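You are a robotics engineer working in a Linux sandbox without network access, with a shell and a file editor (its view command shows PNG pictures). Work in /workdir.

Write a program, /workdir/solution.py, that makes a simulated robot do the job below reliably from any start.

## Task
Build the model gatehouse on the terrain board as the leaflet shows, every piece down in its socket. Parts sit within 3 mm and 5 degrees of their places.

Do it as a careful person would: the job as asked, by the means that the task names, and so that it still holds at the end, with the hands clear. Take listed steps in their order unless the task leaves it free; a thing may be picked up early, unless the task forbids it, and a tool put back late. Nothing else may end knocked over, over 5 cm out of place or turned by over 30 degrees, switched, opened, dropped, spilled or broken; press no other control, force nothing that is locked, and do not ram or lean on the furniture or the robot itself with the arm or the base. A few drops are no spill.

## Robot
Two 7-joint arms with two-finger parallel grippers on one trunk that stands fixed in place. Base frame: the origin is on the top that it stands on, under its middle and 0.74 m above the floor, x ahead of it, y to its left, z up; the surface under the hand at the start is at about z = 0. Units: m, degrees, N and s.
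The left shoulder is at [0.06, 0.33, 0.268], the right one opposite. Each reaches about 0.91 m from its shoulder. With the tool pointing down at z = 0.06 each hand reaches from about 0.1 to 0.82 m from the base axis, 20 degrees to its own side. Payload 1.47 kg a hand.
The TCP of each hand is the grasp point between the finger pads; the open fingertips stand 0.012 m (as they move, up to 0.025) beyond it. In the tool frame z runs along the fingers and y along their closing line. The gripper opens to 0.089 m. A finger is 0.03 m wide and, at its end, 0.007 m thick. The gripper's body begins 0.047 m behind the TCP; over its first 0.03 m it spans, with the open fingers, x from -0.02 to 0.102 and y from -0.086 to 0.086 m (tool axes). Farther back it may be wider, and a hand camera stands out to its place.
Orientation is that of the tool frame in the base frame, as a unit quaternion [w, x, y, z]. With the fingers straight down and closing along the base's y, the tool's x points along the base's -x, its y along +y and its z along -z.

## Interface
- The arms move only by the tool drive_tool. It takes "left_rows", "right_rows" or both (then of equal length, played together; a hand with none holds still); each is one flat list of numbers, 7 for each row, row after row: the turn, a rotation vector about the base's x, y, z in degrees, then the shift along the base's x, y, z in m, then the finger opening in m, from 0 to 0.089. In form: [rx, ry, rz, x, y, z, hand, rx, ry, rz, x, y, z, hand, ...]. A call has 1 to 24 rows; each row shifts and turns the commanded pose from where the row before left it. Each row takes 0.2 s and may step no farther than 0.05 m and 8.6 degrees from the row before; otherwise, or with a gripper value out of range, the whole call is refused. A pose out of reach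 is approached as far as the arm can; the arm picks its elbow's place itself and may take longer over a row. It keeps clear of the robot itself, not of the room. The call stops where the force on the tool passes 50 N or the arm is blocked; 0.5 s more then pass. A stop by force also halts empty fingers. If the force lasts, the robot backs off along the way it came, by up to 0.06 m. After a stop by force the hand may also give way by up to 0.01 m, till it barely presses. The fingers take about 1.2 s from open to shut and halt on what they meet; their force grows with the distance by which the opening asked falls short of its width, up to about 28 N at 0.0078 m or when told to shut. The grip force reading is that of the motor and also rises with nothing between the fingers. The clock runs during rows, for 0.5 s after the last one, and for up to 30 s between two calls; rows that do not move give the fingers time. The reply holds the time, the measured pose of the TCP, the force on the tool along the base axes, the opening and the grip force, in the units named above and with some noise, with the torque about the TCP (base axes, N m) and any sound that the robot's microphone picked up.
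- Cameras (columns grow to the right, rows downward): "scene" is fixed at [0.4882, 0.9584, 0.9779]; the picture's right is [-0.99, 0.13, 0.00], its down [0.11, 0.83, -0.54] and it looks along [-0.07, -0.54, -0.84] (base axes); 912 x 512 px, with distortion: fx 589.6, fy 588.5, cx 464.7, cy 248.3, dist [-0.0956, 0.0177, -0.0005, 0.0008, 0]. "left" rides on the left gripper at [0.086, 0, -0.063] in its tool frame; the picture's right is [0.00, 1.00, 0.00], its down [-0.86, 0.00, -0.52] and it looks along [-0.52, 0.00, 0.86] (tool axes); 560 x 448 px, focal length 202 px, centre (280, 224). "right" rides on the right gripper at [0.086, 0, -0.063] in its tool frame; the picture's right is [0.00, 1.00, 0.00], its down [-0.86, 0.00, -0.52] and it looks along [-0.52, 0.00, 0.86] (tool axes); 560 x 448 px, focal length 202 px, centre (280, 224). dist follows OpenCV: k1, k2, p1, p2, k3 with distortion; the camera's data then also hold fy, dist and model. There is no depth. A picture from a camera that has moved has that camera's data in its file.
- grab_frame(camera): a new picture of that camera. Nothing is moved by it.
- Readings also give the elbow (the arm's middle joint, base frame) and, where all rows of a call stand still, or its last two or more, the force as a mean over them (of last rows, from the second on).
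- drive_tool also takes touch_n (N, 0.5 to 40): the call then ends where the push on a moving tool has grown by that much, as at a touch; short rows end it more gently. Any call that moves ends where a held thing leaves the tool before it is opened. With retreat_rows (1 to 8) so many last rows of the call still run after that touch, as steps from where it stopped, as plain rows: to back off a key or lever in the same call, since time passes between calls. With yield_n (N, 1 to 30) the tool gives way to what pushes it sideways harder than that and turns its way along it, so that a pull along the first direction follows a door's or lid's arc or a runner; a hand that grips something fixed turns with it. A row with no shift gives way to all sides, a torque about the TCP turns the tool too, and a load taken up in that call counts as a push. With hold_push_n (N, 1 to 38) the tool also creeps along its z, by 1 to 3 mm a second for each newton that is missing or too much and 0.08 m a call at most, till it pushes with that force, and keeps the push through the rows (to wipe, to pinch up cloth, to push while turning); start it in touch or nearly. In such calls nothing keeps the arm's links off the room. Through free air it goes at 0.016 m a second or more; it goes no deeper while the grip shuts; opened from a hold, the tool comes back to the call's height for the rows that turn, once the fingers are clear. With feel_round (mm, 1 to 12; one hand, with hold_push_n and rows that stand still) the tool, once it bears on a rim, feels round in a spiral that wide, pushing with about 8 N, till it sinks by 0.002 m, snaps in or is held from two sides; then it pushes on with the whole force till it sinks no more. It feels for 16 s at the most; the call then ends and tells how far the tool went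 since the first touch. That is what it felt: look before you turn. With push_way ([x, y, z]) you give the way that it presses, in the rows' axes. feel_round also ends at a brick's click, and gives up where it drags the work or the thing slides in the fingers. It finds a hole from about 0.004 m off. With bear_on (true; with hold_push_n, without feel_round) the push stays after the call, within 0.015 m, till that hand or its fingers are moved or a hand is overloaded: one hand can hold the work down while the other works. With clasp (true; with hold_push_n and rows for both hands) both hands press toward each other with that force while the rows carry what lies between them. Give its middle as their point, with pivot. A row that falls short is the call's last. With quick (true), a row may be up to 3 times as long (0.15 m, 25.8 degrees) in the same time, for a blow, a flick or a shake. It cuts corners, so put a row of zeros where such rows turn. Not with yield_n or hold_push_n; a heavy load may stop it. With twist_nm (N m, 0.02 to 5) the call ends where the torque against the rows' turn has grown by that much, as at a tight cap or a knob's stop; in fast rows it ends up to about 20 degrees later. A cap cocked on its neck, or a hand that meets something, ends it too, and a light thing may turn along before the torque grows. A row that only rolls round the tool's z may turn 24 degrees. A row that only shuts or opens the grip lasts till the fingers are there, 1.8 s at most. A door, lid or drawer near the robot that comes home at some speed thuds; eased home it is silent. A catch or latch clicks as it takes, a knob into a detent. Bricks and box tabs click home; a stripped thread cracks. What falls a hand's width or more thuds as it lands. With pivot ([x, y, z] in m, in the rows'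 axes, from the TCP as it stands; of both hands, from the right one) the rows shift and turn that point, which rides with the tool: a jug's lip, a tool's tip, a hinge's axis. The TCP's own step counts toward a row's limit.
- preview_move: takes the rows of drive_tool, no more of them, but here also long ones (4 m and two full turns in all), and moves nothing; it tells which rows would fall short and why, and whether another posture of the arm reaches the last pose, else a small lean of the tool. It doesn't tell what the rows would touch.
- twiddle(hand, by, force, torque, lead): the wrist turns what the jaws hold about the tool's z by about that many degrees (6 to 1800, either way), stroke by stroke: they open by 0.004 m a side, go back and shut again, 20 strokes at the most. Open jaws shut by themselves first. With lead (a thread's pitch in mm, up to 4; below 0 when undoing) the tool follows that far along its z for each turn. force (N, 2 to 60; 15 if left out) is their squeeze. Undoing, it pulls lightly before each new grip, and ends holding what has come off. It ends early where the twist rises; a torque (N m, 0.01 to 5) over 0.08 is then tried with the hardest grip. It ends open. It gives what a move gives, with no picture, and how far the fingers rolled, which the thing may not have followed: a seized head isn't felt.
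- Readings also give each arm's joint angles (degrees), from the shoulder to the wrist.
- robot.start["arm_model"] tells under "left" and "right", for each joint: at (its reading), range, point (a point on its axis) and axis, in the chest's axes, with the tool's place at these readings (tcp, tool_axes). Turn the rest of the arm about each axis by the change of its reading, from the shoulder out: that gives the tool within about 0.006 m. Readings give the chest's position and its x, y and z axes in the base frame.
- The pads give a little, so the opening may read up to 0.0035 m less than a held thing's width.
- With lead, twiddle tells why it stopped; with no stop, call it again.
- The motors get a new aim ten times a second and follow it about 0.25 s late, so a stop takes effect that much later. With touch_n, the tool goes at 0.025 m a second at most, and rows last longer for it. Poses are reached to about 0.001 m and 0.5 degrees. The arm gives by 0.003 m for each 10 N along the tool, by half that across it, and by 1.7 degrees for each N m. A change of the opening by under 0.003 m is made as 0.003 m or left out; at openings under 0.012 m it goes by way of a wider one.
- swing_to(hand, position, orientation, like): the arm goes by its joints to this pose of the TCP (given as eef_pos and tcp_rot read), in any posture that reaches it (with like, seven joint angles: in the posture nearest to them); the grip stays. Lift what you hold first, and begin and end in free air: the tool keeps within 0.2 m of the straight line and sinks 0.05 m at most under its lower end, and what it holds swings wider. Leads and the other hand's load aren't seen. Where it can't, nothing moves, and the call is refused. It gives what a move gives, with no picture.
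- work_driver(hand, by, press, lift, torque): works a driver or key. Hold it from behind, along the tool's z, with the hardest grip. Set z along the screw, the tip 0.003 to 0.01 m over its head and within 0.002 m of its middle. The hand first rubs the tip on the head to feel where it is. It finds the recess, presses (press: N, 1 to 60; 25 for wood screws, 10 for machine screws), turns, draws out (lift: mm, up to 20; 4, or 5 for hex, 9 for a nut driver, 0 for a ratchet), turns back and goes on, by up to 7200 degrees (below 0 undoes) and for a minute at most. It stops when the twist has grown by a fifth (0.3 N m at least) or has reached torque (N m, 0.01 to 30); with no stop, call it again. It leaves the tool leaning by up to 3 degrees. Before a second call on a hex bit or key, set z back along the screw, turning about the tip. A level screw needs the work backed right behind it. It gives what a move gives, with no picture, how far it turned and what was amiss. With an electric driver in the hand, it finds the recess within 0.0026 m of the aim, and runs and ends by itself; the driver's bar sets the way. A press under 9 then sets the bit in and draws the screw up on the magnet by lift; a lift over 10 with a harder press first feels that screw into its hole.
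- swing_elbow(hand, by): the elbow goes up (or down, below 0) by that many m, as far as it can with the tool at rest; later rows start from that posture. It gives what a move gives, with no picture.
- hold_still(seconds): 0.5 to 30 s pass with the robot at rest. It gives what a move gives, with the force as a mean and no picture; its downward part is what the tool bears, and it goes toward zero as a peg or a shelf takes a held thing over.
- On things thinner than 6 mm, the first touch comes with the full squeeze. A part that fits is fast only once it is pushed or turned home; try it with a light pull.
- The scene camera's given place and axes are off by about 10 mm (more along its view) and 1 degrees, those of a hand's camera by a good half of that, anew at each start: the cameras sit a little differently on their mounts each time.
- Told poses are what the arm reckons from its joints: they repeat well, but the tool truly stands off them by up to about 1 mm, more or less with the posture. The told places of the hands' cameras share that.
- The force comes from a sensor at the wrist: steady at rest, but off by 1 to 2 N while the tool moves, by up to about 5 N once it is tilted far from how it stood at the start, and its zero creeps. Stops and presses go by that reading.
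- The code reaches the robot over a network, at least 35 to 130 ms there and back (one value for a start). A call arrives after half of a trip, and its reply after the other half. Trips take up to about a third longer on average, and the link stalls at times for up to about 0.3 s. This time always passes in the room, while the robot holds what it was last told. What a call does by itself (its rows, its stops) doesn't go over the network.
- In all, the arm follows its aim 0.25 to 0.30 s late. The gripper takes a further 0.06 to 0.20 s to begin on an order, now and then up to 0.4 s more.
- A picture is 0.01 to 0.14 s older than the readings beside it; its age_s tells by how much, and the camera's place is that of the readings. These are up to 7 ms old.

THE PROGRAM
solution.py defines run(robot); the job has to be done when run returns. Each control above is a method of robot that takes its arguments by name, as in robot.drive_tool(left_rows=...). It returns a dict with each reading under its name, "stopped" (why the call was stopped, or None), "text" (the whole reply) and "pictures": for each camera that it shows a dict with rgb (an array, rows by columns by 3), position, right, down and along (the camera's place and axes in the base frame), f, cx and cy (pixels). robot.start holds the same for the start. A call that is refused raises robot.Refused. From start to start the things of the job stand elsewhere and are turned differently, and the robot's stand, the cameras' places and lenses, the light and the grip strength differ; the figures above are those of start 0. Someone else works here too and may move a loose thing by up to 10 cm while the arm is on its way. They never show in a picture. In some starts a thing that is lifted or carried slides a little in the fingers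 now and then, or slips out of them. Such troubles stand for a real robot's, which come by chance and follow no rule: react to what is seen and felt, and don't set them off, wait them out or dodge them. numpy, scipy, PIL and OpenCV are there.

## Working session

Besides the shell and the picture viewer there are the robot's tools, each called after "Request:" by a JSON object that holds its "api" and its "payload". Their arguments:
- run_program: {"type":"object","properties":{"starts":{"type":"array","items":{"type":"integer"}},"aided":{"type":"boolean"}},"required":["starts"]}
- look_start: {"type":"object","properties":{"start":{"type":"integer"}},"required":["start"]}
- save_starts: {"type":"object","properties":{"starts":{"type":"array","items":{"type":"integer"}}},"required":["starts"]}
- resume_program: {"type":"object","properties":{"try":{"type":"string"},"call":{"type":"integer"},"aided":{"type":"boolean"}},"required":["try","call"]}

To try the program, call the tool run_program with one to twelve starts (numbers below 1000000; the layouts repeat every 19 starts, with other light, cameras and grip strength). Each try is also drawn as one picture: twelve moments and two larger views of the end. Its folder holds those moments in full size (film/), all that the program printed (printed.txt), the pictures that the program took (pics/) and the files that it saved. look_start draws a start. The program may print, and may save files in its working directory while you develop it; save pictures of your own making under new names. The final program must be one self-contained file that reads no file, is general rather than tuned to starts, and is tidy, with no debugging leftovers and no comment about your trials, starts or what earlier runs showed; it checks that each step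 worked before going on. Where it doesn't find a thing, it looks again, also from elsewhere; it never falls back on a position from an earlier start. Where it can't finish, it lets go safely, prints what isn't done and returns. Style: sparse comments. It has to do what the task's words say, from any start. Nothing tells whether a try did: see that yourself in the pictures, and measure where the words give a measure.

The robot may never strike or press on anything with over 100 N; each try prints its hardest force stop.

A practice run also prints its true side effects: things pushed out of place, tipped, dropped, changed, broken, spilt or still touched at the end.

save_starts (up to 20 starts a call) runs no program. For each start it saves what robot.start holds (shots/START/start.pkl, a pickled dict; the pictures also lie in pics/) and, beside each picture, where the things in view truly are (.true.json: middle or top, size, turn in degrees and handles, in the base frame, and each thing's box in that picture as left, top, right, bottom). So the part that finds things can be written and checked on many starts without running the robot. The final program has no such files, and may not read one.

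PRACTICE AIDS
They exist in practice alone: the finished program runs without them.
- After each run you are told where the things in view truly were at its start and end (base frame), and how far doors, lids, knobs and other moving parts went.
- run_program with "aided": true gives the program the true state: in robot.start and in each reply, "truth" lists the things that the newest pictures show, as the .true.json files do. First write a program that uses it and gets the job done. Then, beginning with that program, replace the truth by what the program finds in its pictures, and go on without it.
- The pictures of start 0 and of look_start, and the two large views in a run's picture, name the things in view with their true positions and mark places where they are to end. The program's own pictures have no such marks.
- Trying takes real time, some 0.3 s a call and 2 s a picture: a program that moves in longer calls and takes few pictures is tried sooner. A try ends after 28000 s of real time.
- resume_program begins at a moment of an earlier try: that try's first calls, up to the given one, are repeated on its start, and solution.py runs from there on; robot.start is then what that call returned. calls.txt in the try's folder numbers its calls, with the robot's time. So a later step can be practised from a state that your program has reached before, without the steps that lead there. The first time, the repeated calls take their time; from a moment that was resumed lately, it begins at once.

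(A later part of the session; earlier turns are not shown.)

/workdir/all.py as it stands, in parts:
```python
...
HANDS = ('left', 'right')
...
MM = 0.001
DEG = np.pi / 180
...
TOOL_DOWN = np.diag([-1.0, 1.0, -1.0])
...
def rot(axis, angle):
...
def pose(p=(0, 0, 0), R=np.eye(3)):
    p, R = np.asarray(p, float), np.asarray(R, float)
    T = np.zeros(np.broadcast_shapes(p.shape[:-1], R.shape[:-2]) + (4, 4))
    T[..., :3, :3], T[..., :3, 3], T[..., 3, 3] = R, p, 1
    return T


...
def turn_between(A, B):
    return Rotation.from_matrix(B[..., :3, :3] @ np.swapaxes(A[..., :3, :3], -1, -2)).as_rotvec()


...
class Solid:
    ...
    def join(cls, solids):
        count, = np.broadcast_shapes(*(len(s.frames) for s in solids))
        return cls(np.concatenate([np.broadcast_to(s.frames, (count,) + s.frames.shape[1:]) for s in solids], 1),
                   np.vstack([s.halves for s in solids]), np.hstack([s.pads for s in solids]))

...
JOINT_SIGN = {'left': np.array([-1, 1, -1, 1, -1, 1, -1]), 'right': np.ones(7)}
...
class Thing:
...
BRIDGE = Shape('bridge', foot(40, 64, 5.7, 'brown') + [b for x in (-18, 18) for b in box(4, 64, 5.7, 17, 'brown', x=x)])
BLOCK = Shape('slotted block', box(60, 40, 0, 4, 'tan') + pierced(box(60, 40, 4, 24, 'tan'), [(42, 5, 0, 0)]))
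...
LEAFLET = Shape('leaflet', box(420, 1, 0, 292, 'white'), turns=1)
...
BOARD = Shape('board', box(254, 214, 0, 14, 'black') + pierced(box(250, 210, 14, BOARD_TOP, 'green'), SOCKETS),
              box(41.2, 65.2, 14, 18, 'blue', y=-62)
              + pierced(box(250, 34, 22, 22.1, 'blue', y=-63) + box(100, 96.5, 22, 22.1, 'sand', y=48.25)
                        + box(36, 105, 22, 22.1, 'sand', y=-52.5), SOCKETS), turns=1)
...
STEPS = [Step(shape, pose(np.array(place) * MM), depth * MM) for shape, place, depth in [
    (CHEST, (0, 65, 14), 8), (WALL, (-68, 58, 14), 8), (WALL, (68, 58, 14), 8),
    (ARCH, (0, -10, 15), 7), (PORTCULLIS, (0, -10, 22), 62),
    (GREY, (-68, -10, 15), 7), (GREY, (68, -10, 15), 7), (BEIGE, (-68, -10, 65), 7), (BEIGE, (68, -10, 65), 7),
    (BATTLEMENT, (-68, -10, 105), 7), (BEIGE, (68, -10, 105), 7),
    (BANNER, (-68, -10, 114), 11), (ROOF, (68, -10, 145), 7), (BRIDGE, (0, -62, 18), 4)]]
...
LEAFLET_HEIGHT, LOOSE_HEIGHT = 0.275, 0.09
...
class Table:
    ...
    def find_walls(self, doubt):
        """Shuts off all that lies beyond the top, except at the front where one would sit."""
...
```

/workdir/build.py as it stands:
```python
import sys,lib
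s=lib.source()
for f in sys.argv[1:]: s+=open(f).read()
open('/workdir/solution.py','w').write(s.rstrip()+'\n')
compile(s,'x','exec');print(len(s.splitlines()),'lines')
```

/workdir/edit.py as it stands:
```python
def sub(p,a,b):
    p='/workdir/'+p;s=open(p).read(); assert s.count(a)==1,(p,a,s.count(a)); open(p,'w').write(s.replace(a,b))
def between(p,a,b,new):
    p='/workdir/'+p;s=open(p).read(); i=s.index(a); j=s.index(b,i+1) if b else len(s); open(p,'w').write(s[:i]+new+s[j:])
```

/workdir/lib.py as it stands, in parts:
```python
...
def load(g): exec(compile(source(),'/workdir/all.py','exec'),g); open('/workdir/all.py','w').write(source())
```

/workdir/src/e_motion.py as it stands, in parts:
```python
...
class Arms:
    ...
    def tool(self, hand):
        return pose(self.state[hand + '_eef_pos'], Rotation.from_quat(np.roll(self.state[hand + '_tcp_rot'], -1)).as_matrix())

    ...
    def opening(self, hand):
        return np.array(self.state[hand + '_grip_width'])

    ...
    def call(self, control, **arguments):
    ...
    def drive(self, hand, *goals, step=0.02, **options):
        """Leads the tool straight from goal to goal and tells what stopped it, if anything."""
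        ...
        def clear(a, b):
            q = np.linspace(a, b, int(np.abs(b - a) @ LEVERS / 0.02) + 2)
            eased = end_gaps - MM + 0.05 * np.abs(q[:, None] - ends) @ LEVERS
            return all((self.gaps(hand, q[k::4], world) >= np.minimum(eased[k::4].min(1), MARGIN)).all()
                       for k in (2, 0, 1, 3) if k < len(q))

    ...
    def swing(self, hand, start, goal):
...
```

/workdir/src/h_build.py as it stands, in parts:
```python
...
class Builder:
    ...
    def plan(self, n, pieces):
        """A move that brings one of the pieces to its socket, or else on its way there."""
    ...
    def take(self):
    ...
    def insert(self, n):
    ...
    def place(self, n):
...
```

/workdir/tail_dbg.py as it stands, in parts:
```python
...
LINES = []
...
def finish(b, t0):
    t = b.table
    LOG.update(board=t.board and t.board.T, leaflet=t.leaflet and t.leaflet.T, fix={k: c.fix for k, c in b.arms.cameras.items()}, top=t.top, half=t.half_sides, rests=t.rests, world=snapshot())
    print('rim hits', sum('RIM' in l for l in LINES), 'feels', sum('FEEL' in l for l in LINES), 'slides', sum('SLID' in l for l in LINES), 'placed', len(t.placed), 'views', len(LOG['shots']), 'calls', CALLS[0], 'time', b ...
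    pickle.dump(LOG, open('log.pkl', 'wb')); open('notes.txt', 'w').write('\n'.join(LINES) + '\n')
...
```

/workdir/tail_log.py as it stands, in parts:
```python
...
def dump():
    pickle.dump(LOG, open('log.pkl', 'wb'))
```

Request:
{"api": "run_program", "payload": {"starts": [5,4,6,13,14,15], "aided": true}}

```text
start 5: the program ran to its end; ended at 1740 s after 1136 calls; force stops 0; side effects: none; picture: runs/019_start5/film.png
truly, at the start (base frame, m): grey tower storey middle [0.487, 0.704, 0.029], turned -27.0 degrees; grey tower storey middle [0.108, 0.164, 0.029], turned -98.0 degrees; beige tower storey middle [0.034, 0.475, 0.024], turned 50.0 degrees; beige tower storey middle [0.177, -0.067, 0.024], turned -8.0 degrees; beige tower storey middle [0.365, 0.101, 0.024], turned -93.0 degrees; battlement middle [0.345, 0.516, 0.015], turned -112.0 degrees; yellow banner middle [0.385, 0.622, 0.039], turned -91.0 degrees; red roof middle [0.435, 0.202, 0.029], turned -106.0 degrees; gate arch middle [0.322, 0.754, 0.035], turned 108.0 degrees; portcullis middle [0.187, 0.62, 0.044], turned -115.0 degrees; curtain wall middle [0.47, 0.54, 0.027], turned 41.0 degrees; curtain wall middle [0.332, 0.026, 0.027], turned 77.0 degrees; wooden bridge middle [0.44, 0.065, 0.009], turned 12.0 degrees; treasure chest middle [0.244, -0.153, 0.014], turned 167.0 degrees; slotted block middle [0.187, 0.62, 0.012], turned -115.0 degrees; masking tape middle [0.68, -0.15, 0.013], turned -75.0 degrees
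truly, at the end (base frame, m): grey tower storey middle [0.256, 0.368, 0.044], turned 90.0 degrees; grey tower storey middle [0.255, 0.232, 0.044], turned 180.0 degrees; beige tower storey middle [0.255, 0.232, 0.129], turned 0.0 degrees; beige tower storey middle [0.255, 0.231, 0.089], turned -90.0 degrees; beige tower storey middle [0.256, 0.367, 0.089], turned -90.0 degrees; battlement middle [0.256, 0.368, 0.12], turned -90.0 degrees; yellow banner middle [0.256, 0.368, 0.153], turned -90.0 degrees; red roof middle [0.255, 0.232, 0.174], turned 180.0 degrees; gate arch middle [0.255, 0.299, 0.05], turned 90.0 degrees; portcullis middle [0.256, 0.299, 0.062], turned -90.0 degrees; curtain wall middle [0.323, 0.368, 0.041], turned 90.0 degrees; curtain wall middle [0.323, 0.232, 0.041], turned 90.0 degrees; wooden bridge middle [0.381, 0.001, 0.009], turned 0.0 degrees; treasure chest middle [0.33, 0.3, 0.028], turned -90.0 degrees
Trouble: the bridge is not where it was.
Trouble: the robot refused a move (it found no way there; nothing moved).
Trouble: the robot refused a move (it found no way there; nothing moved).
Trouble: the robot refused a move (it found no way there; nothing moved).
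Trouble: the robot refused a move (it found no way there; nothing moved).
Trouble: the robot refused a move (it found no way there; nothing moved).
Trouble: the robot refused a move (it found no way there; nothing moved).
Trouble: the robot refused a move (it found no way there; nothing moved).
Trouble: the robot refused a move (it found no way there; nothing moved).
Trouble: the robot refused a move (it found no way there; nothing moved).
Trouble: the robot refused a move (it found no way there; nothing moved).
Trouble: the robot refused a move (it found no way there; nothing moved).
Giving up: too many attempts came to nothing.
Not in place: bridge.
rim hits 1 feels 0 slides 0 placed 13 views 230 calls 908 time 1740.3 real 1882 cpu 206 MB 405

start 4: the program ran to its end; ended at 1066 s after 627 calls; force stops 0; side effects: none; picture: runs/019_start4/film.png
truly, at the start (base frame, m): grey tower storey middle [0.513, 0.578, 0.029], turned -2.0 degrees; grey tower storey middle [0.529, 0.035, 0.029], turned -26.0 degrees; beige tower storey middle [0.374, 0.537, 0.024], turned 67.0 degrees; beige tower storey middle [0.13, 0.073, 0.024], turned -125.0 degrees; beige tower storey middle [0.362, 0.033, 0.024], turned -2.0 degrees; battlement middle [0.14, 0.453, 0.015], turned -80.0 degrees; yellow banner middle [0.493, 0.494, 0.039], turned 31.0 degrees; red roof middle [0.577, -0.062, 0.029], turned 3.0 degrees; gate arch middle [0.475, 0.41, 0.035], turned -42.0 degrees; portcullis middle [0.284, 0.559, 0.044], turned -90.0 degrees; curtain wall middle [0.286, 0.452, 0.027], turned 71.0 degrees; curtain wall middle [0.485, 0.253, 0.027], turned 9.0 degrees; wooden bridge middle [0.427, -0.231, 0.009], turned -107.0 degrees; treasure chest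 middle [0.485, -0.07, 0.014], turned 9.0 degrees; slotted block middle [0.285, 0.559, 0.012], turned -90.0 degrees; gatehouse leaflet middle [0.679, 0.256, 0.133], turned -89.0 degrees
truly, at the end (base frame, m): grey tower storey middle [0.305, 0.317, 0.044], turned -1.0 degrees; grey tower storey middle [0.304, 0.181, 0.044], turned 89.0 degrees; beige tower storey middle [0.306, 0.317, 0.089], turned -1.0 degrees; beige tower storey middle [0.305, 0.181, 0.129], turned -90.0 degrees; beige tower storey middle [0.304, 0.181, 0.089], turned 0.0 degrees; battlement middle [0.306, 0.317, 0.12], turned -91.0 degrees; yellow banner middle [0.307, 0.316, 0.153], turned 88.0 degrees; red roof middle [0.306, 0.181, 0.174], turned 0.0 degrees; gate arch middle [0.305, 0.249, 0.05], turned -91.0 degrees; portcullis middle [0.306, 0.249, 0.062], turned -91.0 degrees; curtain wall middle [0.371, 0.181, 0.041], turned 90.0 degrees; curtain wall middle [0.373, 0.316, 0.041], turned 90.0 degrees; wooden bridge middle [0.253, 0.25, 0.027], turned 88.0 degrees; treasure chest middle [0.379, 0.249, 0.028], turned -91.0 degrees
Trouble: the chest is not where it was.
Trouble: the grey storey slipped out of the fingers.
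Trouble: the roof slipped out of the fingers.
All pieces are in their sockets.
rim hits 0 feels 3 slides 0 placed 14 views 153 calls 476 time 1066.0 real 1217 cpu 157 MB 415

start 6: the program ran to its end; ended at 3311 s after 1560 calls; force stops 0; side effects: gh grid on the floor; picture: runs/019_start6/film.png
truly, at the start (base frame, m): grey tower storey middle [0.149, 0.203, 0.029], turned 99.0 degrees; grey tower storey middle [0.5, -0.178, 0.029], turned -24.0 degrees; beige tower storey middle [0.422, 0.41, 0.024], turned -3.0 degrees; beige tower storey middle [0.092, -0.145, 0.024], turned -6.0 degrees; beige tower storey middle [0.106, -0.064, 0.024], turned -65.0 degrees; battlement middle [0.383, 0.286, 0.015], turned 42.0 degrees; yellow banner middle [0.278, 0.376, 0.039], turned -151.0 degrees; red roof middle [0.51, -0.341, 0.029], turned 49.0 degrees; gate arch middle [0.347, 0.499, 0.035], turned -96.0 degrees; portcullis middle [0.208, 0.3, 0.044], turned -56.0 degrees; curtain wall middle [0.503, 0.149, 0.027], turned -160.0 degrees; curtain wall middle [0.35, -0.35, 0.027], turned -81.0 degrees; wooden bridge middle [0.485, -0.037, 0.009], turned -9.0 degrees; treasure chest middle [0.355, -0.211, 0.014], turned -33.0 degrees; gatehouse leaflet middle [0.667, -0.021, 0.133], turned -91.0 degrees; terrain board middle [0.315, 0.05, 0.011], turned -90.0 degrees
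truly, at the end (base frame, m): grey tower storey middle [0.149, 0.203, 0.029], turned 99.0 degrees; grey tower storey middle [0.5, -0.178, 0.029], turned -24.0 degrees; beige tower storey middle [0.422, 0.41, 0.024], turned -3.0 degrees; beige tower storey middle [0.092, -0.145, 0.024], turned -6.0 degrees; beige tower storey middle [0.106, -0.064, 0.024], turned -65.0 degrees; battlement middle [0.383, 0.286, 0.015], turned 42.0 degrees; yellow banner middle [0.278, 0.376, 0.039], turned -151.0 degrees; red roof middle [0.51, -0.341, 0.029], turned 49.0 degrees; gate arch middle [0.306, 0.05, 0.05], turned -90.0 degrees; portcullis middle [-0.443, 0.44, -0.738], turned 44.0 degrees; curtain wall middle [0.374, 0.118, 0.041], turned 90.0 degrees; curtain wall middle [0.373, -0.018, 0.041], turned 90.0 degrees; wooden bridge middle [0.485, -0.037, 0.009], turned -9.0 degrees; treasure chest middle [0.38, 0.05, 0.028], turned -90.0 degrees
Trouble: the chest slipped out of the fingers.
Trouble: the portcullis sits badly in the fingers.
Trouble: the portcullis is not where it was.
Trouble: the portcullis slipped out of the fingers.
Trouble: a portcullis was not found.
Trouble: the portcullis is not where it was.
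Trouble: the portcullis is not where it was.
Trouble: there is no way to take the portcullis.
Trouble: the portcullis is not where it was.
Trouble: there is no way to take the portcullis.
Trouble: there is no way to take the portcullis.
Giving up: too many attempts came to nothing.
Not in place: portcullis, grey storey, grey storey, beige storey, beige storey, battlement, beige storey, banner, roof, bridge.
rim hits 0 feels 0 slides 2 placed 4 views 361 calls 1201 time 3311.1 real 4073 cpu 1628 MB 1154

start 13: the program ran to its end; ended at 1007 s after 613 calls; force stops 0; side effects: none; picture: runs/019_start13/film.png
truly, at the start (base frame, m): grey tower storey middle [0.217, 0.328, 0.029], turned 95.0 degrees; grey tower storey middle [0.603, -0.338, 0.029], turned -108.0 degrees; beige tower storey middle [0.394, 0.133, 0.024], turned -41.0 degrees; beige tower storey middle [0.291, -0.355, 0.024], turned 101.0 degrees; beige tower storey middle [0.502, -0.087, 0.024], turned 125.0 degrees; battlement middle [0.376, 0.299, 0.015], turned 166.0 degrees; yellow banner middle [0.228, 0.39, 0.039], turned -2.0 degrees; red roof middle [0.408, -0.363, 0.029], turned 11.0 degrees; gate arch middle [0.488, 0.026, 0.035], turned 86.0 degrees; portcullis middle [0.194, 0.146, 0.044], turned -84.0 degrees; curtain wall middle [0.279, 0.241, 0.027], turned -144.0 degrees; curtain wall middle [0.219, -0.392, 0.027], turned -4.0 degrees; wooden bridge middle [0.246, -0.244, 0.009], turned -114.0 degrees; treasure chest middle [0.529, -0.199, 0.014], turned -176.0 degrees; gatehouse leaflet middle [0.673, -0.039, 0.133], turned -93.0 degrees; terrain board middle [0.315, -0.05, 0.011], turned -90.0 degrees
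truly, at the end (base frame, m): grey tower storey middle [0.305, -0.118, 0.044], turned -1.0 degrees; grey tower storey middle [0.305, 0.018, 0.044], turned 1.0 degrees; beige tower storey middle [0.305, 0.019, 0.089], turned -89.0 degrees; beige tower storey middle [0.305, -0.118, 0.129], turned -1.0 degrees; beige tower storey middle [0.305, -0.118, 0.089], turned 89.0 degrees; battlement middle [0.305, 0.019, 0.12], turned 1.0 degrees; yellow banner middle [0.305, 0.019, 0.153], turned -89.0 degrees; red roof middle [0.305, -0.118, 0.174], turned 90.0 degrees; gate arch middle [0.305, -0.051, 0.05], turned -91.0 degrees; portcullis middle [0.305, -0.05, 0.062], turned -91.0 degrees; curtain wall middle [0.374, 0.018, 0.041], turned 90.0 degrees; curtain wall middle [0.373, -0.118, 0.041], turned 90.0 degrees; wooden bridge middle [0.253, -0.05, 0.027], turned 90.0 degrees; treasure chest middle [0.381, -0.05, 0.028], turned 90.0 degrees
Trouble: the grey storey is not where it was.
Trouble: the bridge slipped out of the fingers.
All pieces are in their sockets.
rim hits 0 feels 2 slides 3 placed 14 views 150 calls 465 time 1006.7 real 1116 cpu 141 MB 425

start 14: the program ran to its end; ended at 795 s after 495 calls; force stops 0; side effects: none; picture: runs/019_start14/film.png
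truly, at the start (base frame, m): grey tower storey middle [0.144, 0.685, 0.029], turned -118.0 degrees; grey tower storey middle [0.192, -0.063, 0.029], turned -155.0 degrees; beige tower storey middle [0.464, 0.513, 0.024], turned -134.0 degrees; beige tower storey middle [0.443, -0.061, 0.024], turned -12.0 degrees; beige tower storey middle [0.505, 0.031, 0.024], turned -173.0 degrees; battlement middle [0.501, 0.127, 0.015], turned -156.0 degrees; yellow banner middle [0.332, 0.626, 0.039], turned 97.0 degrees; red roof middle [0.179, -0.186, 0.029], turned 94.0 degrees; gate arch middle [0.219, 0.427, 0.035], turned -148.0 degrees; portcullis middle [0.35, 0.508, 0.044], turned -71.0 degrees; curtain wall middle [0.19, 0.588, 0.027], turned -114.0 degrees; curtain wall middle [0.363, -0.078, 0.027], turned -44.0 degrees; wooden bridge middle [0.497, 0.315, 0.009], turned -44.0 degrees; treasure chest middle [0.368, -0.004, 0.014], turned 56.0 degrees; terrain board middle [0.315, 0.25, 0.011], turned -90.0 degrees; gatehouse leaflet middle [0.685, 0.163, 0.133], turned -86.0 degrees
truly, at the end (base frame, m): grey tower storey middle [0.303, 0.182, 0.044], turned 180.0 degrees; grey tower storey middle [0.303, 0.317, 0.044], turned -90.0 degrees; beige tower storey middle [0.304, 0.318, 0.089], turned 180.0 degrees; beige tower storey middle [0.304, 0.181, 0.129], turned 180.0 degrees; beige tower storey middle [0.304, 0.182, 0.089], turned 180.0 degrees; battlement middle [0.304, 0.318, 0.12], turned -90.0 degrees; yellow banner middle [0.304, 0.318, 0.153], turned 91.0 degrees; red roof middle [0.303, 0.181, 0.174], turned 90.0 degrees; gate arch middle [0.303, 0.249, 0.05], turned 90.0 degrees; portcullis middle [0.303, 0.25, 0.062], turned -91.0 degrees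; curtain wall middle [0.37, 0.182, 0.041], turned 90.0 degrees; curtain wall middle [0.37, 0.317, 0.041], turned -90.0 degrees; wooden bridge middle [0.251, 0.25, 0.027], turned 90.0 degrees; treasure chest middle [0.378, 0.249, 0.028], turned -89.0 degrees
All pieces are in their sockets.
rim hits 0 feels 3 slides 2 placed 14 views 123 calls 374 time 794.8 real 884 cpu 99 MB 425

start 15: the program ran to its end; ended at 1037 s after 609 calls; force stops 0; side effects: none; picture: runs/019_start15/film.png
truly, at the start (base frame, m): grey tower storey middle [0.136, 0.531, 0.029], turned 27.0 degrees; grey tower storey middle [0.064, -0.191, 0.029], turned -92.0 degrees; beige tower storey middle [0.395, 0.396, 0.024], turned -46.0 degrees; beige tower storey middle [0.337, -0.085, 0.024], turned 151.0 degrees; beige tower storey middle [0.431, -0.026, 0.024], turned -81.0 degrees; battlement middle [0.437, 0.296, 0.015], turned -49.0 degrees; yellow banner middle [0.176, 0.328, 0.039], turned 173.0 degrees; red roof middle [0.447, 0.152, 0.029], turned 160.0 degrees; gate arch middle [0.259, 0.333, 0.035], turned -170.0 degrees; portcullis middle [0.273, 0.44, 0.044], turned -115.0 degrees; curtain wall middle [0.316, 0.557, 0.027], turned 105.0 degrees; curtain wall middle [0.497, -0.177, 0.027], turned -100.0 degrees; wooden bridge middle [0.215, -0.134, 0.009], turned 8.0 degrees; terrain board middle [0.265, 0.15, 0.011], turned -90.0 degrees; gatehouse leaflet middle [0.63, 0.153, 0.133], turned -100.0 degrees; slotted block middle [0.274, 0.44, 0.012], turned -115.0 degrees
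truly, at the end (base frame, m): grey tower storey middle [0.256, 0.218, 0.044], turned -90.0 degrees; grey tower storey middle [0.255, 0.081, 0.044], turned 90.0 degrees; beige tower storey middle [0.256, 0.081, 0.129], turned -90.0 degrees; beige tower storey middle [0.256, 0.081, 0.089], turned 90.0 degrees; beige tower storey middle [0.256, 0.218, 0.089], turned 90.0 degrees; battlement middle [0.256, 0.218, 0.12], turned 0.0 degrees; yellow banner middle [0.256, 0.218, 0.153], turned 90.0 degrees; red roof middle [0.256, 0.08, 0.174], turned 1.0 degrees; gate arch middle [0.256, 0.149, 0.05], turned 90.0 degrees; portcullis middle [0.257, 0.149, 0.062], turned -90.0 degrees; curtain wall middle [0.324, 0.082, 0.041], turned 90.0 degrees; curtain wall middle [0.323, 0.218, 0.041], turned 91.0 degrees; wooden bridge middle [0.203, 0.149, 0.027], turned -91.0 degrees; treasure chest middle [0.33, 0.149, 0.028], turned 90.0 degrees
Trouble: there is no clear way.
Trouble: there is no clear way.
All pieces are in their sockets.
rim hits 0 feels 2 slides 0 placed 14 views 143 calls 468 time 1036.5 real 1194 cpu 138 MB 398
```

```bash
cd /workdir && sed -n '/^STEP 4 /,$p' runs/019_start6/notes.txt | grep -v -e "model moved" -e "^  seated" | awk '/picture/{p=$2;next}{print (p?"#" p:"") $0;p=""}' | cut -c1-190 | head -75
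```

```text
STEP 4 portcullis t=513 left cost 5.2 at [0.21, 0.3, 0.04] grasp [-0.0, -14.3, 89.0] z [0.0, 0.26, -0.97] final True
#72  sees portcullis True [-0.7, -0.8, 0.0] 0.3 0.49
  drive [1.1, 0.7, -20.4] miss [-0.7, 0.1, -0.5] [-0.1, -0.1, -0.0] F [-0.1, 0.8, -0.6] w 58.0 
#73  sees portcullis True [-0.7, -0.2, 0.0] -0.2 0.55
  drive [-6.9, -5.1, -29.4] miss [0.5, 0.1, 0.1] [-0.1, -0.1, 0.2] F [0.2, 0.4, -0.4] w 58.0 
  drive [0.0, 0.0, 110.0] miss [-0.6, 0.2, -0.2] [0.0, 0.0, 0.0] F [0.1, 0.3, -0.6] w 40.0 
#74  held SLID [0.9, 0.0, -1.8] [-0.0, -2.5, -0.1] ev [0.79, 0.96] true-fit [-0.2, 0.6, 1.3] zspan 0.0
! place Trouble the portcullis sits badly in the fingers
#75  held kept [-0.2, -0.2, 0.4] [0.1, 0.1, 0.0] ev [0.75, 0.96] true-fit [1.0, 0.0, 0.7] zspan 0.0
  drive [0.0, -0.1, -86.1] miss [0.5, 0.5, 0.1] [0.1, 0.2, 0.3] F [-0.1, 0.6, -0.7] w 40.0 
#76  held kept [-0.1, -0.1, 0.3] [0.0, 0.1, -0.0] ev [0.78, 0.95] true-fit [0.4, -0.4, 0.6] zspan -0.0
  drive [-0.7, -0.4, -33.5] miss [0.9, 0.4, 9.0] [0.1, 0.2, 0.3] F [0.0, 0.5, 0.5] w 40.0 TOUCH
  drive [0.0, -6.2, 49.5] miss [-0.2, -0.5, -0.1] [-0.4, -0.2, -0.4] F [-0.2, 0.4, -0.6] w 48.1 
#77  sees portcullis False [0.0, 0.0, 0.0] 0.0 0.28
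! set_down Trouble the portcullis is not where it was
! put_aside Trouble the portcullis is not where it was
#81  study portcullis [0.011, 0.132, 0.002] -> 0.71 [0.011, 0.132, 0.001] cpu 106
  FOUND portcullis [0.011, 0.132, 0.001] up [-0.01, 1.0, 0.01]
#84  done inspect
STEP 4 portcullis t=621 left cost 106.7 at [0.01, 0.13, 0.0] grasp [0.0, 24.3, 45.5] z [-0.0, -1.0, 0.0] final False
#85  sees portcullis True [0.0, -0.4, 0.0] -0.1 0.73
  drive [0.3, -0.3, -90.4] miss [-0.5, -0.3, 0.6] [-0.0, 0.1, -0.2] F [-0.1, 0.3, -0.5] w 58.0 
#86  sees portcullis True [-0.2, -0.6, 0.0] -0.0 0.78
  drive [0.1, -0.3, -20.7] miss [-1.0, -0.3, 0.1] [-0.0, 0.1, -0.3] F [-0.5, 0.2, -0.3] w 58.0 
  drive [0.0, 0.0, 110.0] miss [0.3, 0.2, -0.3] [0.0, 0.0, 0.0] F [-0.3, 0.2, -0.9] w 40.0 
  !call swing_to the robot refused a move (it found no way there; nothing moved) left from [144.0, -44.0, 42.0, 155.0, -92.0, -29.0, -79.0] to [120.0, -48.0, 45.0, 163.0, -48.0, 11.0, -49.0]
  !call swing_to the portcullis slipped out of the fingers left from [133.0, -45.0, 43.0, 158.0, -73.0, -9.0, -63.0] to [132.0, -46.0, 43.0, 159.0, -70.0, -9.0, -64.0] other [-43.0, -30.0, -
  swing stopped stopped (left hand): the held thing left the tool; the commanded pose is now the measured one
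! set_down Dropped the portcullis slipped out of the fingers
#105  study portcullis [0.344, 0.11, 0.062] -> 0.00 None cpu 221
#108  study portcullis [0.312, 0.096, 0.062] -> 0.43 [0.32, 0.066, 0.065] cpu 231
! seek Trouble a portcullis was not found
#110  done inspect
#114  study portcullis [0.376, 0.015, 0.062] -> 0.48 [0.359, -0.005, 0.082] cpu 245
#119  study portcullis [0.375, -0.011, 0.042] -> 0.00 None cpu 256
#123  study portcullis [0.318, 0.022, 0.062] -> 0.00 None cpu 280
#126  study portcullis [0.304, 0.099, 0.062] -> 0.43 [0.319, 0.07, 0.064] cpu 291
#131  study portcullis [0.318, 0.023, 0.062] -> 0.00 None cpu 323
#134  study portcullis [0.331, 0.11, 0.042] -> 0.39 [0.325, 0.113, 0.062] cpu 334
#153  study portcullis [0.318, 0.023, 0.062] -> 0.00 None cpu 367
#156  study portcullis [0.32, -0.006, 0.042] -> 0.00 None cpu 377
#166  no look at [0.8, -0.1, 0.0]
#171  no look at [0.8, 0.04, 0.0]
#177  no look at [0.67, 0.12, 0.02]
  no look at [0.67, 0.12, 0.02]
  no look at [0.67, 0.12, 0.02]
  no look at [0.67, 0.12, 0.02]
  no look at [0.67, 0.12, 0.02]
  study portcullis [0.665, 0.122, 0.02] -> 0.00 None cpu 394
  FOUND portcullis [0.359, -0.005, 0.082] up [0.31, -0.1, 0.94]
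STEP 4 portcullis t=1465 left cost 4.1 at [0.36, -0.01, 0.08] grasp [0.0, 12.0, 89.8] z [0.0, 0.0, -1.0] final True
#178  sees portcullis False [0.0, 0.0, 0.0] 0.0 0.15
! take Trouble the portcullis is not where it was
#182  study portcullis [0.374, 0.001, 0.054] -> 0.41 [0.363, -0.009, 0.051] cpu 415
#185  study portcullis [0.342, 0.002, 0.042] -> 0.46 [0.343, -0.009, 0.062] cpu 427
#188  study portcullis [0.358, 0.002, 0.061] -> 0.40 [0.364, -0.009, 0.053] cpu 459
#191  study portcullis [0.301, 0.0, 0.062] -> 0.38 [0.32, 0.027, 0.081] cpu 471
#195  study portcullis [0.321, 0.061, 0.064] -> 0.00 None cpu 498
#198  study portcullis [0.344, -0.011, 0.062] -> 0.46 [0.364, -0.008, 0.055] cpu 509
#207  no look at [0.78, -0.03, 0.0]
#212  no look at [0.78, 0.06, 0.0]
#219  study portcullis [0.533, -0.171, 0.04] -> 0.00 None cpu 547
#224  study portcullis [0.506, -0.183, 0.002] -> 0.00 None cpu 548
#235  no look at [0.79, 0.0, 0.0]
#238  no look at [0.78, -0.15, 0.0]
#239  no look at [0.8, 0.13, 0.0]
#243  no look at [0.78, -0.07, 0.0]
#249  study portcullis [0.607, -0.169, 0.002] -> 0.28 [0.634, -0.159, 0.04] cpu 580
#254  study portcullis [0.602, 0.091, 0.002] -> 0.00 None cpu 581
  FOUND portcullis [0.343, -0.009, 0.062] up [0.0, 0.0, 1.0]
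#256  done inspect
STEP 4 portcullis t=2175 left cost 4.0 at [0.34, -0.01, 0.06] grasp [0.0, 12.0, 89.8] z [0.0, 0.0, -1.0] final True
#257  sees portcullis False [0.0, 0.0, 0.0] 0.0 0.21
! take Trouble the portcullis is not where it was
#261  study portcullis [0.325, 0.024, 0.062] -> 0.37 [0.319, 0.046, 0.074] cpu 601
```

```bash
cd /workdir && grep -e "^STEP 13" -e "!call" runs/019_start5/notes.txt | cut -c1-250 | sed -e 's/the robot refused a move (it found no way there; nothing moved)//' -e 's/\.0,/,/g' -e 's/other.*//' | head -24; grep -e "^STEP" -e "^!" runs/019_start15/notes.txt | grep -B1 "^!" | cut -c1-170
```

```text
STEP 13 bridge t=734 left cost 7.3 at [0.44, 0.06, 0.01] grasp [0, 20, 33.8] z [0, 0, -1.0] final True
STEP 13 bridge t=800 left cost 7.3 at [0.41, 0.14, 0.01] grasp [-0, -20, 33.8] z [0, 0, -1.0] final True
  !call swing_to  left from [-31, -15, -3, 139, -42, 15, -66.0] to [-42, -26, 6, 140, -83, -17, -1.0] 
  !call swing_to  left from [-39, -26, 3, 141, -79, -16, -6.0] to [-53, -37, 13, 142, -124, -49, 63.0] 
  !call swing_to  left from [-66, -48, 21, 144, -164, -82, 127.0] to [-63, -45, 26, 159, -160, -65, 127.0] 
  !call swing_to  left from [-65, -46, 24, 151, -162, -73, 126.0] to [-63, -45, 26, 159, -160, -65, 127.0] 
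  !call swing_to  left from [-60, -33, 16, 141, -123, -46, 61.0] to [-57, -20, 11, 135, -82, -14, -5.0] 
  !call swing_to  left from [-54, -20, 9, 135, -81, -14, -6.0] to [-52, -7, 6, 129, -41, 18, -72.0] 
STEP 13 bridge t=891 left cost 9.0 at [0.38, 0, 0.01] grasp [0, 20, 33.8] z [0, 0, -1.0] final True
  !call swing_to  left from [-39, -10, -5, 134, -41, 17, 67.0] to [-48, -22, 4, 138, -81, -15, 86.0] 
  !call swing_to  left from [-44, -23, 2, 140, -76, -13, 80.0] to [-57, -35, 14, 142, -122, -47, 106.0] 
  !call swing_to  left from [-67, -47, 23, 147, -163, -79, 126.0] to [-64, -45, 26, 158, -160, -65, 127.0] 
  !call swing_to  left from [-61, -34, 17, 140, -123, -46, 61.0] to [-57, -20, 11, 135, -81, -14, -6.0] 
  !call swing_to  left from [-55, -20, 10, 135, -82, -14, -6.0] to [-52, -7, 6, 129, -41, 18, -72.0] 
STEP 13 bridge t=973 left cost 11.3 at [0.38, 0, 0.01] grasp [0, 20, 33.8] z [0, 0, -1.0] final True
  !call swing_to  left from [-39, -10, -5, 134, -40, 17, 66.0] to [-48, -22, 4, 138, -81, -15, 86.0] 
  !call swing_to  left from [-43, -22, 1, 139, -79, -13, 83.0] to [-57, -35, 14, 142, -122, -47, 106.0] 
  !call swing_to  left from [-66, -47, 23, 147, -163, -78, 126.0] to [-63, -45, 26, 158, -160, -65, 127.0] 
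  !call swing_to  left from [-61, -33, 17, 141, -123, -46, 61.0] to [-57, -20, 11, 135, -81, -14, -6.0] 
  !call swing_to  left from [-54, -20, 9, 135, -82, -14, -6.0] to [-52, -7, 6, 129, -41, 18, -72.0] 
STEP 13 bridge t=1055 left cost 13.0 at [0.38, -0, 0.01] grasp [0, 20, 33.8] z [0, 0, -1.0] final True
  !call swing_to  left from [-38, -10, -6, 134, -40, 17, 66.0] to [-48, -22, 4, 138, -81, -15, 86.0] 
  !call swing_to  left from [-44, -23, 1, 139, -78, -14, 82.0] to [-57, -35, 13, 142, -122, -47, 106.0] 
  !call swing_to  left from [-66, -47, 23, 146, -163, -78, 127.0] to [-63, -45, 26, 158, -160, -65, 127.0] 
STEP 13 bridge t=749 right cost 3.6 at [0.21, -0.13, 0.01] grasp [0.0, 20.0, 33.8] z [0.0, 0.0, -1.0] final True
! place Trouble there is no clear way
STEP 13 bridge t=840 right cost 4.6 at [0.24, -0.09, 0.01] grasp [0.0, 28.0, 33.8] z [0.0, 0.0, -1.0] final True
! place Trouble there is no clear way
```

```bash
cd /workdir && grep -n -i refus runs/019_start5/calls.txt | head -5; grep -n -B12 -A3 "!call" runs/019_start5/notes.txt | head -30 | cut -c1-140; awk '$2>800 && $2<880' runs/019_start5/calls.txt | tr '\n' ';' | cut -c1-1500
```

```text
375-  picture 119 left
376-  model moved [-0.6, -0.4, 0.0] 0.1 rest [-0.0, -0.0, 0.4] [-0.4, 0.2, -0.0] ev 0.66
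377-  seated 6 True views 2 merit 0.73
378-  done inspect
379-STEP 13 bridge t=800 left cost 7.3 at [0.41, 0.14, 0.01] grasp [-0.0, -20.0, 33.8] z [0.0, 0.0, -1.0] final True
380-  picture 120 left
381-  sees bridge True [-0.3, 0.1, -0.0] -0.0 0.83
382-  drive [-0.5, -0.2, -80.0] miss [-0.1, -0.3, 0.5] [0.1, -0.1, -0.1] F [-0.6, -0.5, -0.3] w 58.0 
383-  picture 121 left
384-  sees bridge True [-0.2, -0.3, 0.0] 0.0 0.81
385-  drive [-0.1, -0.0, -26.1] miss [-0.2, 0.1, 0.2] [0.3, -0.1, -0.1] F [-0.6, -0.6, -0.3] w 58.0 
386-  drive [0.0, 0.0, 110.0] miss [-0.4, 0.1, -0.3] [0.1, 0.1, 0.0] F [-0.4, -0.4, -0.1] w 40.0 
387:  !call swing_to the robot refused a move (it found no way there; nothing moved) left from [-31.0, -15.0, -3.0, 139.0, -42.0, 15.0, -66.
388:  !call swing_to the robot refused a move (it found no way there; nothing moved) left from [-39.0, -26.0, 3.0, 141.0, -79.0, -16.0, -6.0
389:  !call swing_to the robot refused a move (it found no way there; nothing moved) left from [-66.0, -48.0, 21.0, 144.0, -164.0, -82.0, 12
390:  !call swing_to the robot refused a move (it found no way there; nothing moved) left from [-65.0, -46.0, 24.0, 151.0, -162.0, -73.0, 12
391-! place Refusal the robot refused a move (it found no way there; nothing moved)
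392:  !call swing_to the robot refused a move (it found no way there; nothing moved) left from [-60.0, -33.0, 16.0, 141.0, -123.0, -46.0, 61
393:  !call swing_to the robot refused a move (it found no way there; nothing moved) left from [-54.0, -20.0, 9.0, 135.0, -81.0, -14.0, -6.0
394-  picture 122 left
395-  held kept [-0.1, -0.1, 0.7] [-0.0, 0.1, -0.0] ev [0.77, 0.87] true-fit [0.6, 0.0, -0.9] zspan 1.0
396-  drive [0.1, -0.4, -84.7] miss [0.3, -0.3, -0.5] [-0.1, -0.0, -0.2] F [-0.5, -0.7, -0.5] w 40.0 
--
426-  picture 129 left
427-  model moved [-0.7, -0.7, 0.0] -0.2 rest [-0.0, -0.0, 0.7] [-0.4, 0.1, 0.0] ev 0.66
428-  seated 6 True views 3 merit 0.48
429-  done inspect
430-STEP 13 bridge t=891 left cost 9.0 at [0.38, 0.0, 0.01] grasp [0.0, 20.0, 33.8] z [0.0, 0.0, -1.0] final True
431-  picture 130 left
432-  sees bridge True [0.1, -1.0, 0.0] 0.1 0.82
494 800.1 s hold_still;495 800.2 s grab_frame;496 803.6 s drive_tool;497 806.1 s swing_to;498 808.5 s swing_to;499 809.5 s hold_still;500 809.6 s grab_frame;501 813.5 s drive_tool;502 814.6 s hold_still;503 814.7 s grab_frame;504 816.8 s drive_tool;505 818.7 s drive_tool;506 820.7 s drive_tool;507 823.1 s swing_to;508 824.6 s swing_to;509 826.0 s swing_to;510 827.5 s swing_to;511 829.0 s swing_to;512 831.0 s swing_to;513 832.0 s swing_to;514 833.3 s swing_to;515 835.3 s swing_to;516 836.9 s swing_to;517 838.4 s swing_to;518 839.8 s swing_to;519 841.3 s swing_to;520 843.4 s swing_to;521 844.5 s hold_still;522 844.5 s grab_frame;523 849.0 s drive_tool;524 850.1 s hold_still;525 850.1 s grab_frame;526 854.4 s drive_tool;527 855.6 s drive_tool;528 857.4 s drive_tool;529 858.5 s hold_still;530 858.6 s grab_frame;531 860.9 s swing_to;532 863.1 s swing_to;533 865.3 s swing_to;534 867.5 s swing_to;535 868.6 s hold_still;536 868.7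 s grab_frame;537 871.2 s swing_to;538 873.6 s swing_to;539 874.6 s hold_still;540 874.7 s grab_frame;541 879.0 s swing_to;
```

```bash
cd /workdir && python3 - <<'E'
from edit import *
between('src/e_motion.py','''        stride, stopped = np.abs(goal - start).max(), None''','''        self.aimed[hand] = between(tools[-1]''','''        stride, stopped = np.abs(goal - start).max(), None
        if not bowed and stride < 120 * DEG:
            with suppress(Refusal):
                stopped = self.call('swing_to', hand=hand, position=way[-1].tolist(),
                                    orientation=np.roll(Rotation.from_matrix(tools[-1, :3, :3]).as_quat(), 1).tolist(),
                                    like=(np.degrees(goal) * JOINT_SIGN[hand]).tolist())
        if stopped is None and stride > 15 * DEG:
            self.swing(hand, start, (start + goal) / 2)
            return self.swing(hand, (start + goal) / 2, goal)
        if stopped is None:
            stopped = self.drive(hand, *tools[2::2])
''')
E
cat > exp_head.py <<'E'

def resume_builder(robot, rundir, shot):
    import sys; sys.path.insert(0, '/workdir')
    L = pickle.load(open(f'/workdir/runs/{rundir}/log.pkl', 'rb')); s = L['shots'][shot]
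    shapes = {x.name: x for x in [st.shape for st in STEPS] + [BLOCK]}
    class Fake: start = dict(robot.start, pictures={x['name']: dict(x['picture'], rgb=cv2.imdecode(x['picture']['rgb'], 1) if x['picture']['rgb'].ndim < 3 else x['picture']['rgb']) for x in L['shots'][:2]})
    b = Builder(Fake); t, a, w = b.table, b.arms, s['world']; a.robot = robot; t.views.clear()
    for h in HANDS:
        a.cameras[h].fix = L['fix'][h]; a.cameras[h].slack = MM
        a.held[h] = s['held'][h] and Thing(shapes[s['held'][h][0]], s['held'][h][1].copy())
        a.asked[h] = 0.0 if a.held[h] else float(a.opening(h))
        if a.held[h]: a.grasped = float(a.opening(h))
    t.board = Thing(BOARD, w['board']); t.loose = [Thing(shapes[n], T) for n, T in w['loose']]; t.placed = {k: Thing(STEPS[k].shape, T) for k, T in w['placed'].items()}
    t.leaflet = Thing(LEAFLET, L['leaflet']); t.rests = L['rests']; t.unseen_height = LOOSE_HEIGHT; t.active = s['name']
    global find_top
    old = find_top; find_top = lambda *a: (L['top'], L['half']); t.find_walls(.005); find_top = old
    return b
E
cat > exp_b5.py <<'E'
def run(robot):
    t0 = time.time(); b = resume_builder(robot, '019_start5', 121); t, a = b.table, b.arms
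    try:
        b.move, _ = b.plan(13, t.loose[:0] + [x for x in t.loose if x.shape is BRIDGE])
        b.take(); b.place(13); b.finish()
    except Exception: print(traceback.format_exc()[-500:]); print(a.state['text'][-900:])
    print('\n'.join(l[:200] for l in LINES)); finish(b, t0)
E
python3 build.py tail_dbg.py exp_head.py exp_b5.py
```

```text
1970 lines
```

Request:
{"api": "resume_program", "payload": {"try": "019_start5", "call": 494, "aided": true}}

```text
start 5: the program ran to its end; ended at 1133 s after 169 calls; force stops 0; side effects: gh bridge is still touched; picture: runs/020_start5/film.png
truly, at the start (base frame, m): grey tower storey middle [0.487, 0.704, 0.029], turned -27.0 degrees; grey tower storey middle [0.108, 0.164, 0.029], turned -98.0 degrees; beige tower storey middle [0.034, 0.475, 0.024], turned 50.0 degrees; beige tower storey middle [0.177, -0.067, 0.024], turned -8.0 degrees; beige tower storey middle [0.365, 0.101, 0.024], turned -93.0 degrees; battlement middle [0.345, 0.516, 0.015], turned -112.0 degrees; yellow banner middle [0.385, 0.622, 0.039], turned -91.0 degrees; red roof middle [0.435, 0.202, 0.029], turned -106.0 degrees; gate arch middle [0.322, 0.754, 0.035], turned 108.0 degrees; portcullis middle [0.187, 0.62, 0.044], turned -115.0 degrees; curtain wall middle [0.47, 0.54, 0.027], turned 41.0 degrees; curtain wall middle [0.332, 0.026, 0.027], turned 77.0 degrees; wooden bridge middle [0.44, 0.065, 0.009], turned 12.0 degrees; treasure chest middle [0.244, -0.153, 0.014], turned 167.0 degrees; slotted block middle [0.187, 0.62, 0.012], turned -115.0 degrees; masking tape middle [0.68, -0.15, 0.013], turned -75.0 degrees
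truly, at the end (base frame, m): grey tower storey middle [0.256, 0.368, 0.044], turned 90.0 degrees; grey tower storey middle [0.255, 0.232, 0.044], turned 180.0 degrees; beige tower storey middle [0.255, 0.232, 0.129], turned 0.0 degrees; beige tower storey middle [0.255, 0.231, 0.089], turned -90.0 degrees; beige tower storey middle [0.256, 0.367, 0.089], turned -90.0 degrees; battlement middle [0.256, 0.368, 0.12], turned -90.0 degrees; yellow banner middle [0.256, 0.368, 0.153], turned -90.0 degrees; red roof middle [0.255, 0.232, 0.174], turned 180.0 degrees; gate arch middle [0.255, 0.299, 0.05], turned 90.0 degrees; portcullis middle [0.256, 0.299, 0.062], turned -90.0 degrees; curtain wall middle [0.323, 0.368, 0.041], turned 90.0 degrees; curtain wall middle [0.323, 0.232, 0.041], turned 90.0 degrees; wooden bridge middle [0.206, 0.3, 0.17], turned -90.0 degrees; treasure chest middle [0.33, 0.3, 0.028], turned -90.0 degrees; terrain board middle [0.265, 0.3, 0.011], turned -90.0 degrees; slotted block middle [0.187, 0.62, 0.012], turned -115.0 degrees
9] [-0.1, 0.1, -0.3] F [-0.7, -1.0, -0.2] w 40.0 
  picture 33 left
  held kept [-0.1, -0.4, 0.5] [0.0, 0.1, -0.0] ev [0.81, 0.74] true-fit [0.8, 0.1, -0.5] zspan -0.0
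  model moved [0.0, 0.0, 0.0] 0.0 rest [0.0, 0.0, -0.5] [-0.2, 0.1, -0.0] ev 0.75
  drive [-0.1, 0.1, -142.9] miss [0.1, -0.1, 142.9] [-0.1, 0.1, -0.3] F [-0.8, -1.0, -0.2] w 40.0 
  picture 34 left
  held kept [-0.1, -0.4, 0.5] [0.0, 0.2, -0.0] ev [0.82, 0.72] true-fit [0.8, 0.1, -0.4] zspan -0.0
  model moved [-0.0, 0.0, 0.0] -0.0 rest [0.0, 0.0, -0.6] [-0.1, 0.1, -0.0] ev 0.76
  drive [-0.1, 0.2, -143.0] miss [0.1, -0.2, 143.0] [-0.1, 0.1, -0.3] F [-0.7, -1.0, -0.3] w 40.0 
  picture 35 left
  held kept [-0.1, -0.4, 0.5] [0.0, 0.1, -0.0] ev [0.81, 0.7] true-fit [0.8, 0.1, -0.5] zspan -0.0
  model moved [-0.1, -0.0, 0.0] 0.0 rest [-0.0, -0.0, -0.6] [-0.2, 0.1, -0.0] ev 0.74
  drive [-2.6, 0.2, -153.9] miss [2.6, -0.2, 153.9] [-0.1, 0.1, -0.3] F [-0.9, -0.9, -0.2] w 40.0 
  picture 36 left
  held kept [-0.1, -0.4, 0.5] [0.0, 0.1, -0.0] ev [0.8, 0.74] true-fit [0.8, 0.1, -0.5] zspan -0.0
  model moved [0.0, -0.0, 0.0] 0.0 rest [0.0, 0.0, -0.6] [-0.2, 0.1, -0.0] ev 0.74
  drive [-0.1, 0.1, -142.9] miss [0.1, -0.1, 142.9] [-0.1, 0.1, -0.3] F [-0.9, -0.9, -0.3] w 40.0 
  picture 37 left
  held kept [-0.1, -0.4, 0.6] [0.0, 0.1, -0.1] ev [0.81, 0.7] true-fit [0.8, 0.1, -0.5] zspan -0.0
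  model moved [-0.0, 0.0, 0.0] -0.0 rest [0.0, 0.0, -0.5] [-0.1, 0.1, 0.0] ev 0.75
  drive [-0.1, 0.2, -142.9] miss [0.1, -0.2, 142.9] [-0.1, 0.1, -0.2] F [-0.9, -1.0, -0.3] w 40.0 
  picture 38 left
  held kept [-0.1, -0.4, 0.5] [0.0, 0.1, -0.0] ev [0.8, 0.75] true-fit [0.8, 0.1, -0.5] zspan -0.0
  model moved [-0.0, -0.0, 0.0] 0.0 rest [-0.0, -0.0, -0.6] [-0.2, 0.1, -0.0] ev 0.75
  drive [-0.1, 0.1, -142.9] miss [0.1, -0.1, 142.9] [-0.1, 0.1, -0.3] F [-0.9, -1.0, -0.2] w 40.0 
  picture 39 left
  held kept [-0.1, -0.4, 0.6] [0.0, 0.1, -0.1] ev [0.82, 0.75] true-fit [0.8, 0.1, -0.5] zspan -0.0
  model moved [-0.0, 0.0, 0.0] 0.0 rest [-0.0, -0.0, -0.6] [-0.1, 0.1, -0.0] ev 0.75
  drive [2.2, 0.2, -153.9] miss [0.4, 0.2, 145.7] [0.2, -0.4, 0.3] F [-0.5, -0.6, 0.0] w 40.0 
  picture 40 left
  held kept [-0.1, -0.0, 0.5] [0.0, 0.0, -0.0] ev [0.78, 0.76] true-fit [-0.0, 0.5, -0.5] zspan 1.0
  model moved [0.1, -0.3, 0.0] -0.0 rest [-0.0, -0.0, -0.2] [-0.2, 0.1, -0.0] ev 0.7
! place Trouble the bridge does not go into its socket
rim hits 0 feels 0 slides 0 placed 13 views 41 calls 130 time 1132.7 real 350 cpu 19 MB 237
```

```bash
cd /workdir && head -50 runs/020_start5/printed.txt | cut -c1-1000
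```

```text
Traceback (most recent call last):
  File "solution.py", line 1968, in run
    b.take(); b.place(13); b.finish()
              ~~~~~~~^^^^
  File "solution.py", line 1885, in new
    out = old(self, *a, **k)
  File "solution.py", line 1689, in place
    self.insert(n)
    ~~~~~~~~~~~^^^
  File "solution.py", line 1671, in insert
    raise Trouble(f'the {STEPS[n].shape.name} does not go into its socket')
<run_path>.Trouble: the bridge does not go into its socket

time_s: 1132.7
left_eef_pos: [0.186, 0.3003, 0.1948]
left_tcp_rot: [-0.002, 1.0, 0.002, 0.002]
left_contact_force: [-0.4, -0.7, -0.1]
left_mean force: [-0.39, -0.64, -0.06]
left_moment: [0.1, -0.04, -0.01]
left_grip_width: 0.04
left_grip_force: 27.2
left_joint angles: [96.4, -63.0, -36.2, 160.0, 147.4, -79.8, -95.2]
left_elbow: [0.1181, 0.5669, 0.439]
right_eef_pos: [0.3599, -0.33, 0.4377]
right_tcp_rot: [0.002, 1.0, 0.0, -0.001]
right_contact_force: [0.1, -0.5, -0.7]
right_mean force: [-0.24, -0.67, -0.61]
right_moment: [0.06, 0.0, 0.0]
right_grip_width: 0.06
right_grip_force: 0.0
right_joint angles: [0.0, -29.7, 0.1, 109.6, -0.1, 100.2, 0.1]
right_elbow: [-0.0402, -0.33, 0.5482]
chest position: [-0.0001, -0.0, 0.2679]
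chest axes: [[1.0, 0.0, 0.0], [0.0, 1.0, 0.0], [0.0, 0.0, 1.0]]
  picture 0 left
  picture 1 right
STEP 13 bridge t=800 left cost 7.3 at [0.41, 0.14, 0.01] grasp [-0.0, -20.0, 33.8] z [0.0, 0.0, -1.0] final True
  picture 2 left
  sees bridge True [0.1, 0.1, 0.0] 0.1 0.84
  drive [0.4, 0.1, -80.5] miss [0.3, -0.1, 0.4] [-0.1, 0.1, -0.2] F [-0.3, -0.8, 0.0] w 58.0 
  picture 3 left
  sees bridge True [-0.4, -0.3, 0.0] -0.1 0.82
  drive [-0.6, -0.3, -25.8] miss [-0.0, -0.4, 0.1] [-0.2, 0.1, -0.2] F [-0.6, -1.0, -0.4] w 58.0 
  drive [0.0, 0.0, 110.0] miss [0.3, -0.1, -0.3] [0.1, 0.2, 0.0] F [-0.5, -0.2, -0.3] w 40.0 
  !call swing_to the robot refused a move (it found no way there; nothing moved) left from [-36.0, -15.0, 3.0, 139.0, -39.0, 15.0, -68.0] to [-45.0, -26.0, 8.0, 140.0, -83.0, -17.0, -2.0] other [0.0, 
  !call swing_to the robot refused a move (it found no way there; nothing moved) left from [-41.0, -26.0, 5.0, 140.0, -83.0, -15.0, -2.0] to [-54.0, -37.0, 14.0, 142.0, -124.0, -49.0, 63.0] other [0.0
  !call swing_to the robot refused a move (it found no way there; nothing moved) left from [-65.0, -48.0, 21.0, 144.0, -164.0, -82.0, 127.0] to [-63.0, -45.0, 26.0, 159.0, -160.0, -65.0, 127.0] other 
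  !call swing_to the robot refused a move (it found no way there; nothing moved) left from [-65.0, -47.0, 24.0, 151.0, -162.0, -73.0, 127.0] to [-63.0, -45.0, 26.0, 159.0, -160.0, -65.0, 127.0] other 
  drive [-4.0, 1.1, -49.1] miss [3.5, -1.0, 31.1] [0.4, -0.3, 0.4] F [-0.5, -0.6, -0.3] w 40.0 
  picture 4 left
```

```bash
cd /workdir && cat > exp_b5.py <<'E'
def run(robot):
    b = resume_builder(robot, '019_start5', 121); t, a = b.table, b.arms
    seat = b.seat(13); print(seat[:3, 3]); out = []
    def ask(h, T):
        S = a.tool(h); row = [*np.degrees(turn_between(S, T)), *(T - S)[:3, 3], float(a.opening(h))]
        try: return robot.preview_move(**{h + '_rows': [float(x) for x in row]})['text']
        except robot.Refused as e: return 'REF ' + str(e)
    for h in HANDS:
        for side in (1, -1):
            for pitch in (-15, 0, 15, 30):
                for y in (-24, -16, -8, 0):
                    T = seat @ pose((0, y * MM, .0095)) @ pose(R=rot(0, pitch * DEG) @ rot(2, -side * np.pi / 2) @ TOOL_DOWN) @ pose((0, 0, -.0243))
                    txt = ask(h, T); out.append((h, side, pitch, y, T, txt))
    pickle.dump(out, open('prev.pkl', 'wb')); print(out[5][-1])
E
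python3 build.py tail_dbg.py exp_head.py exp_b5.py
```

```text
1977 lines
```

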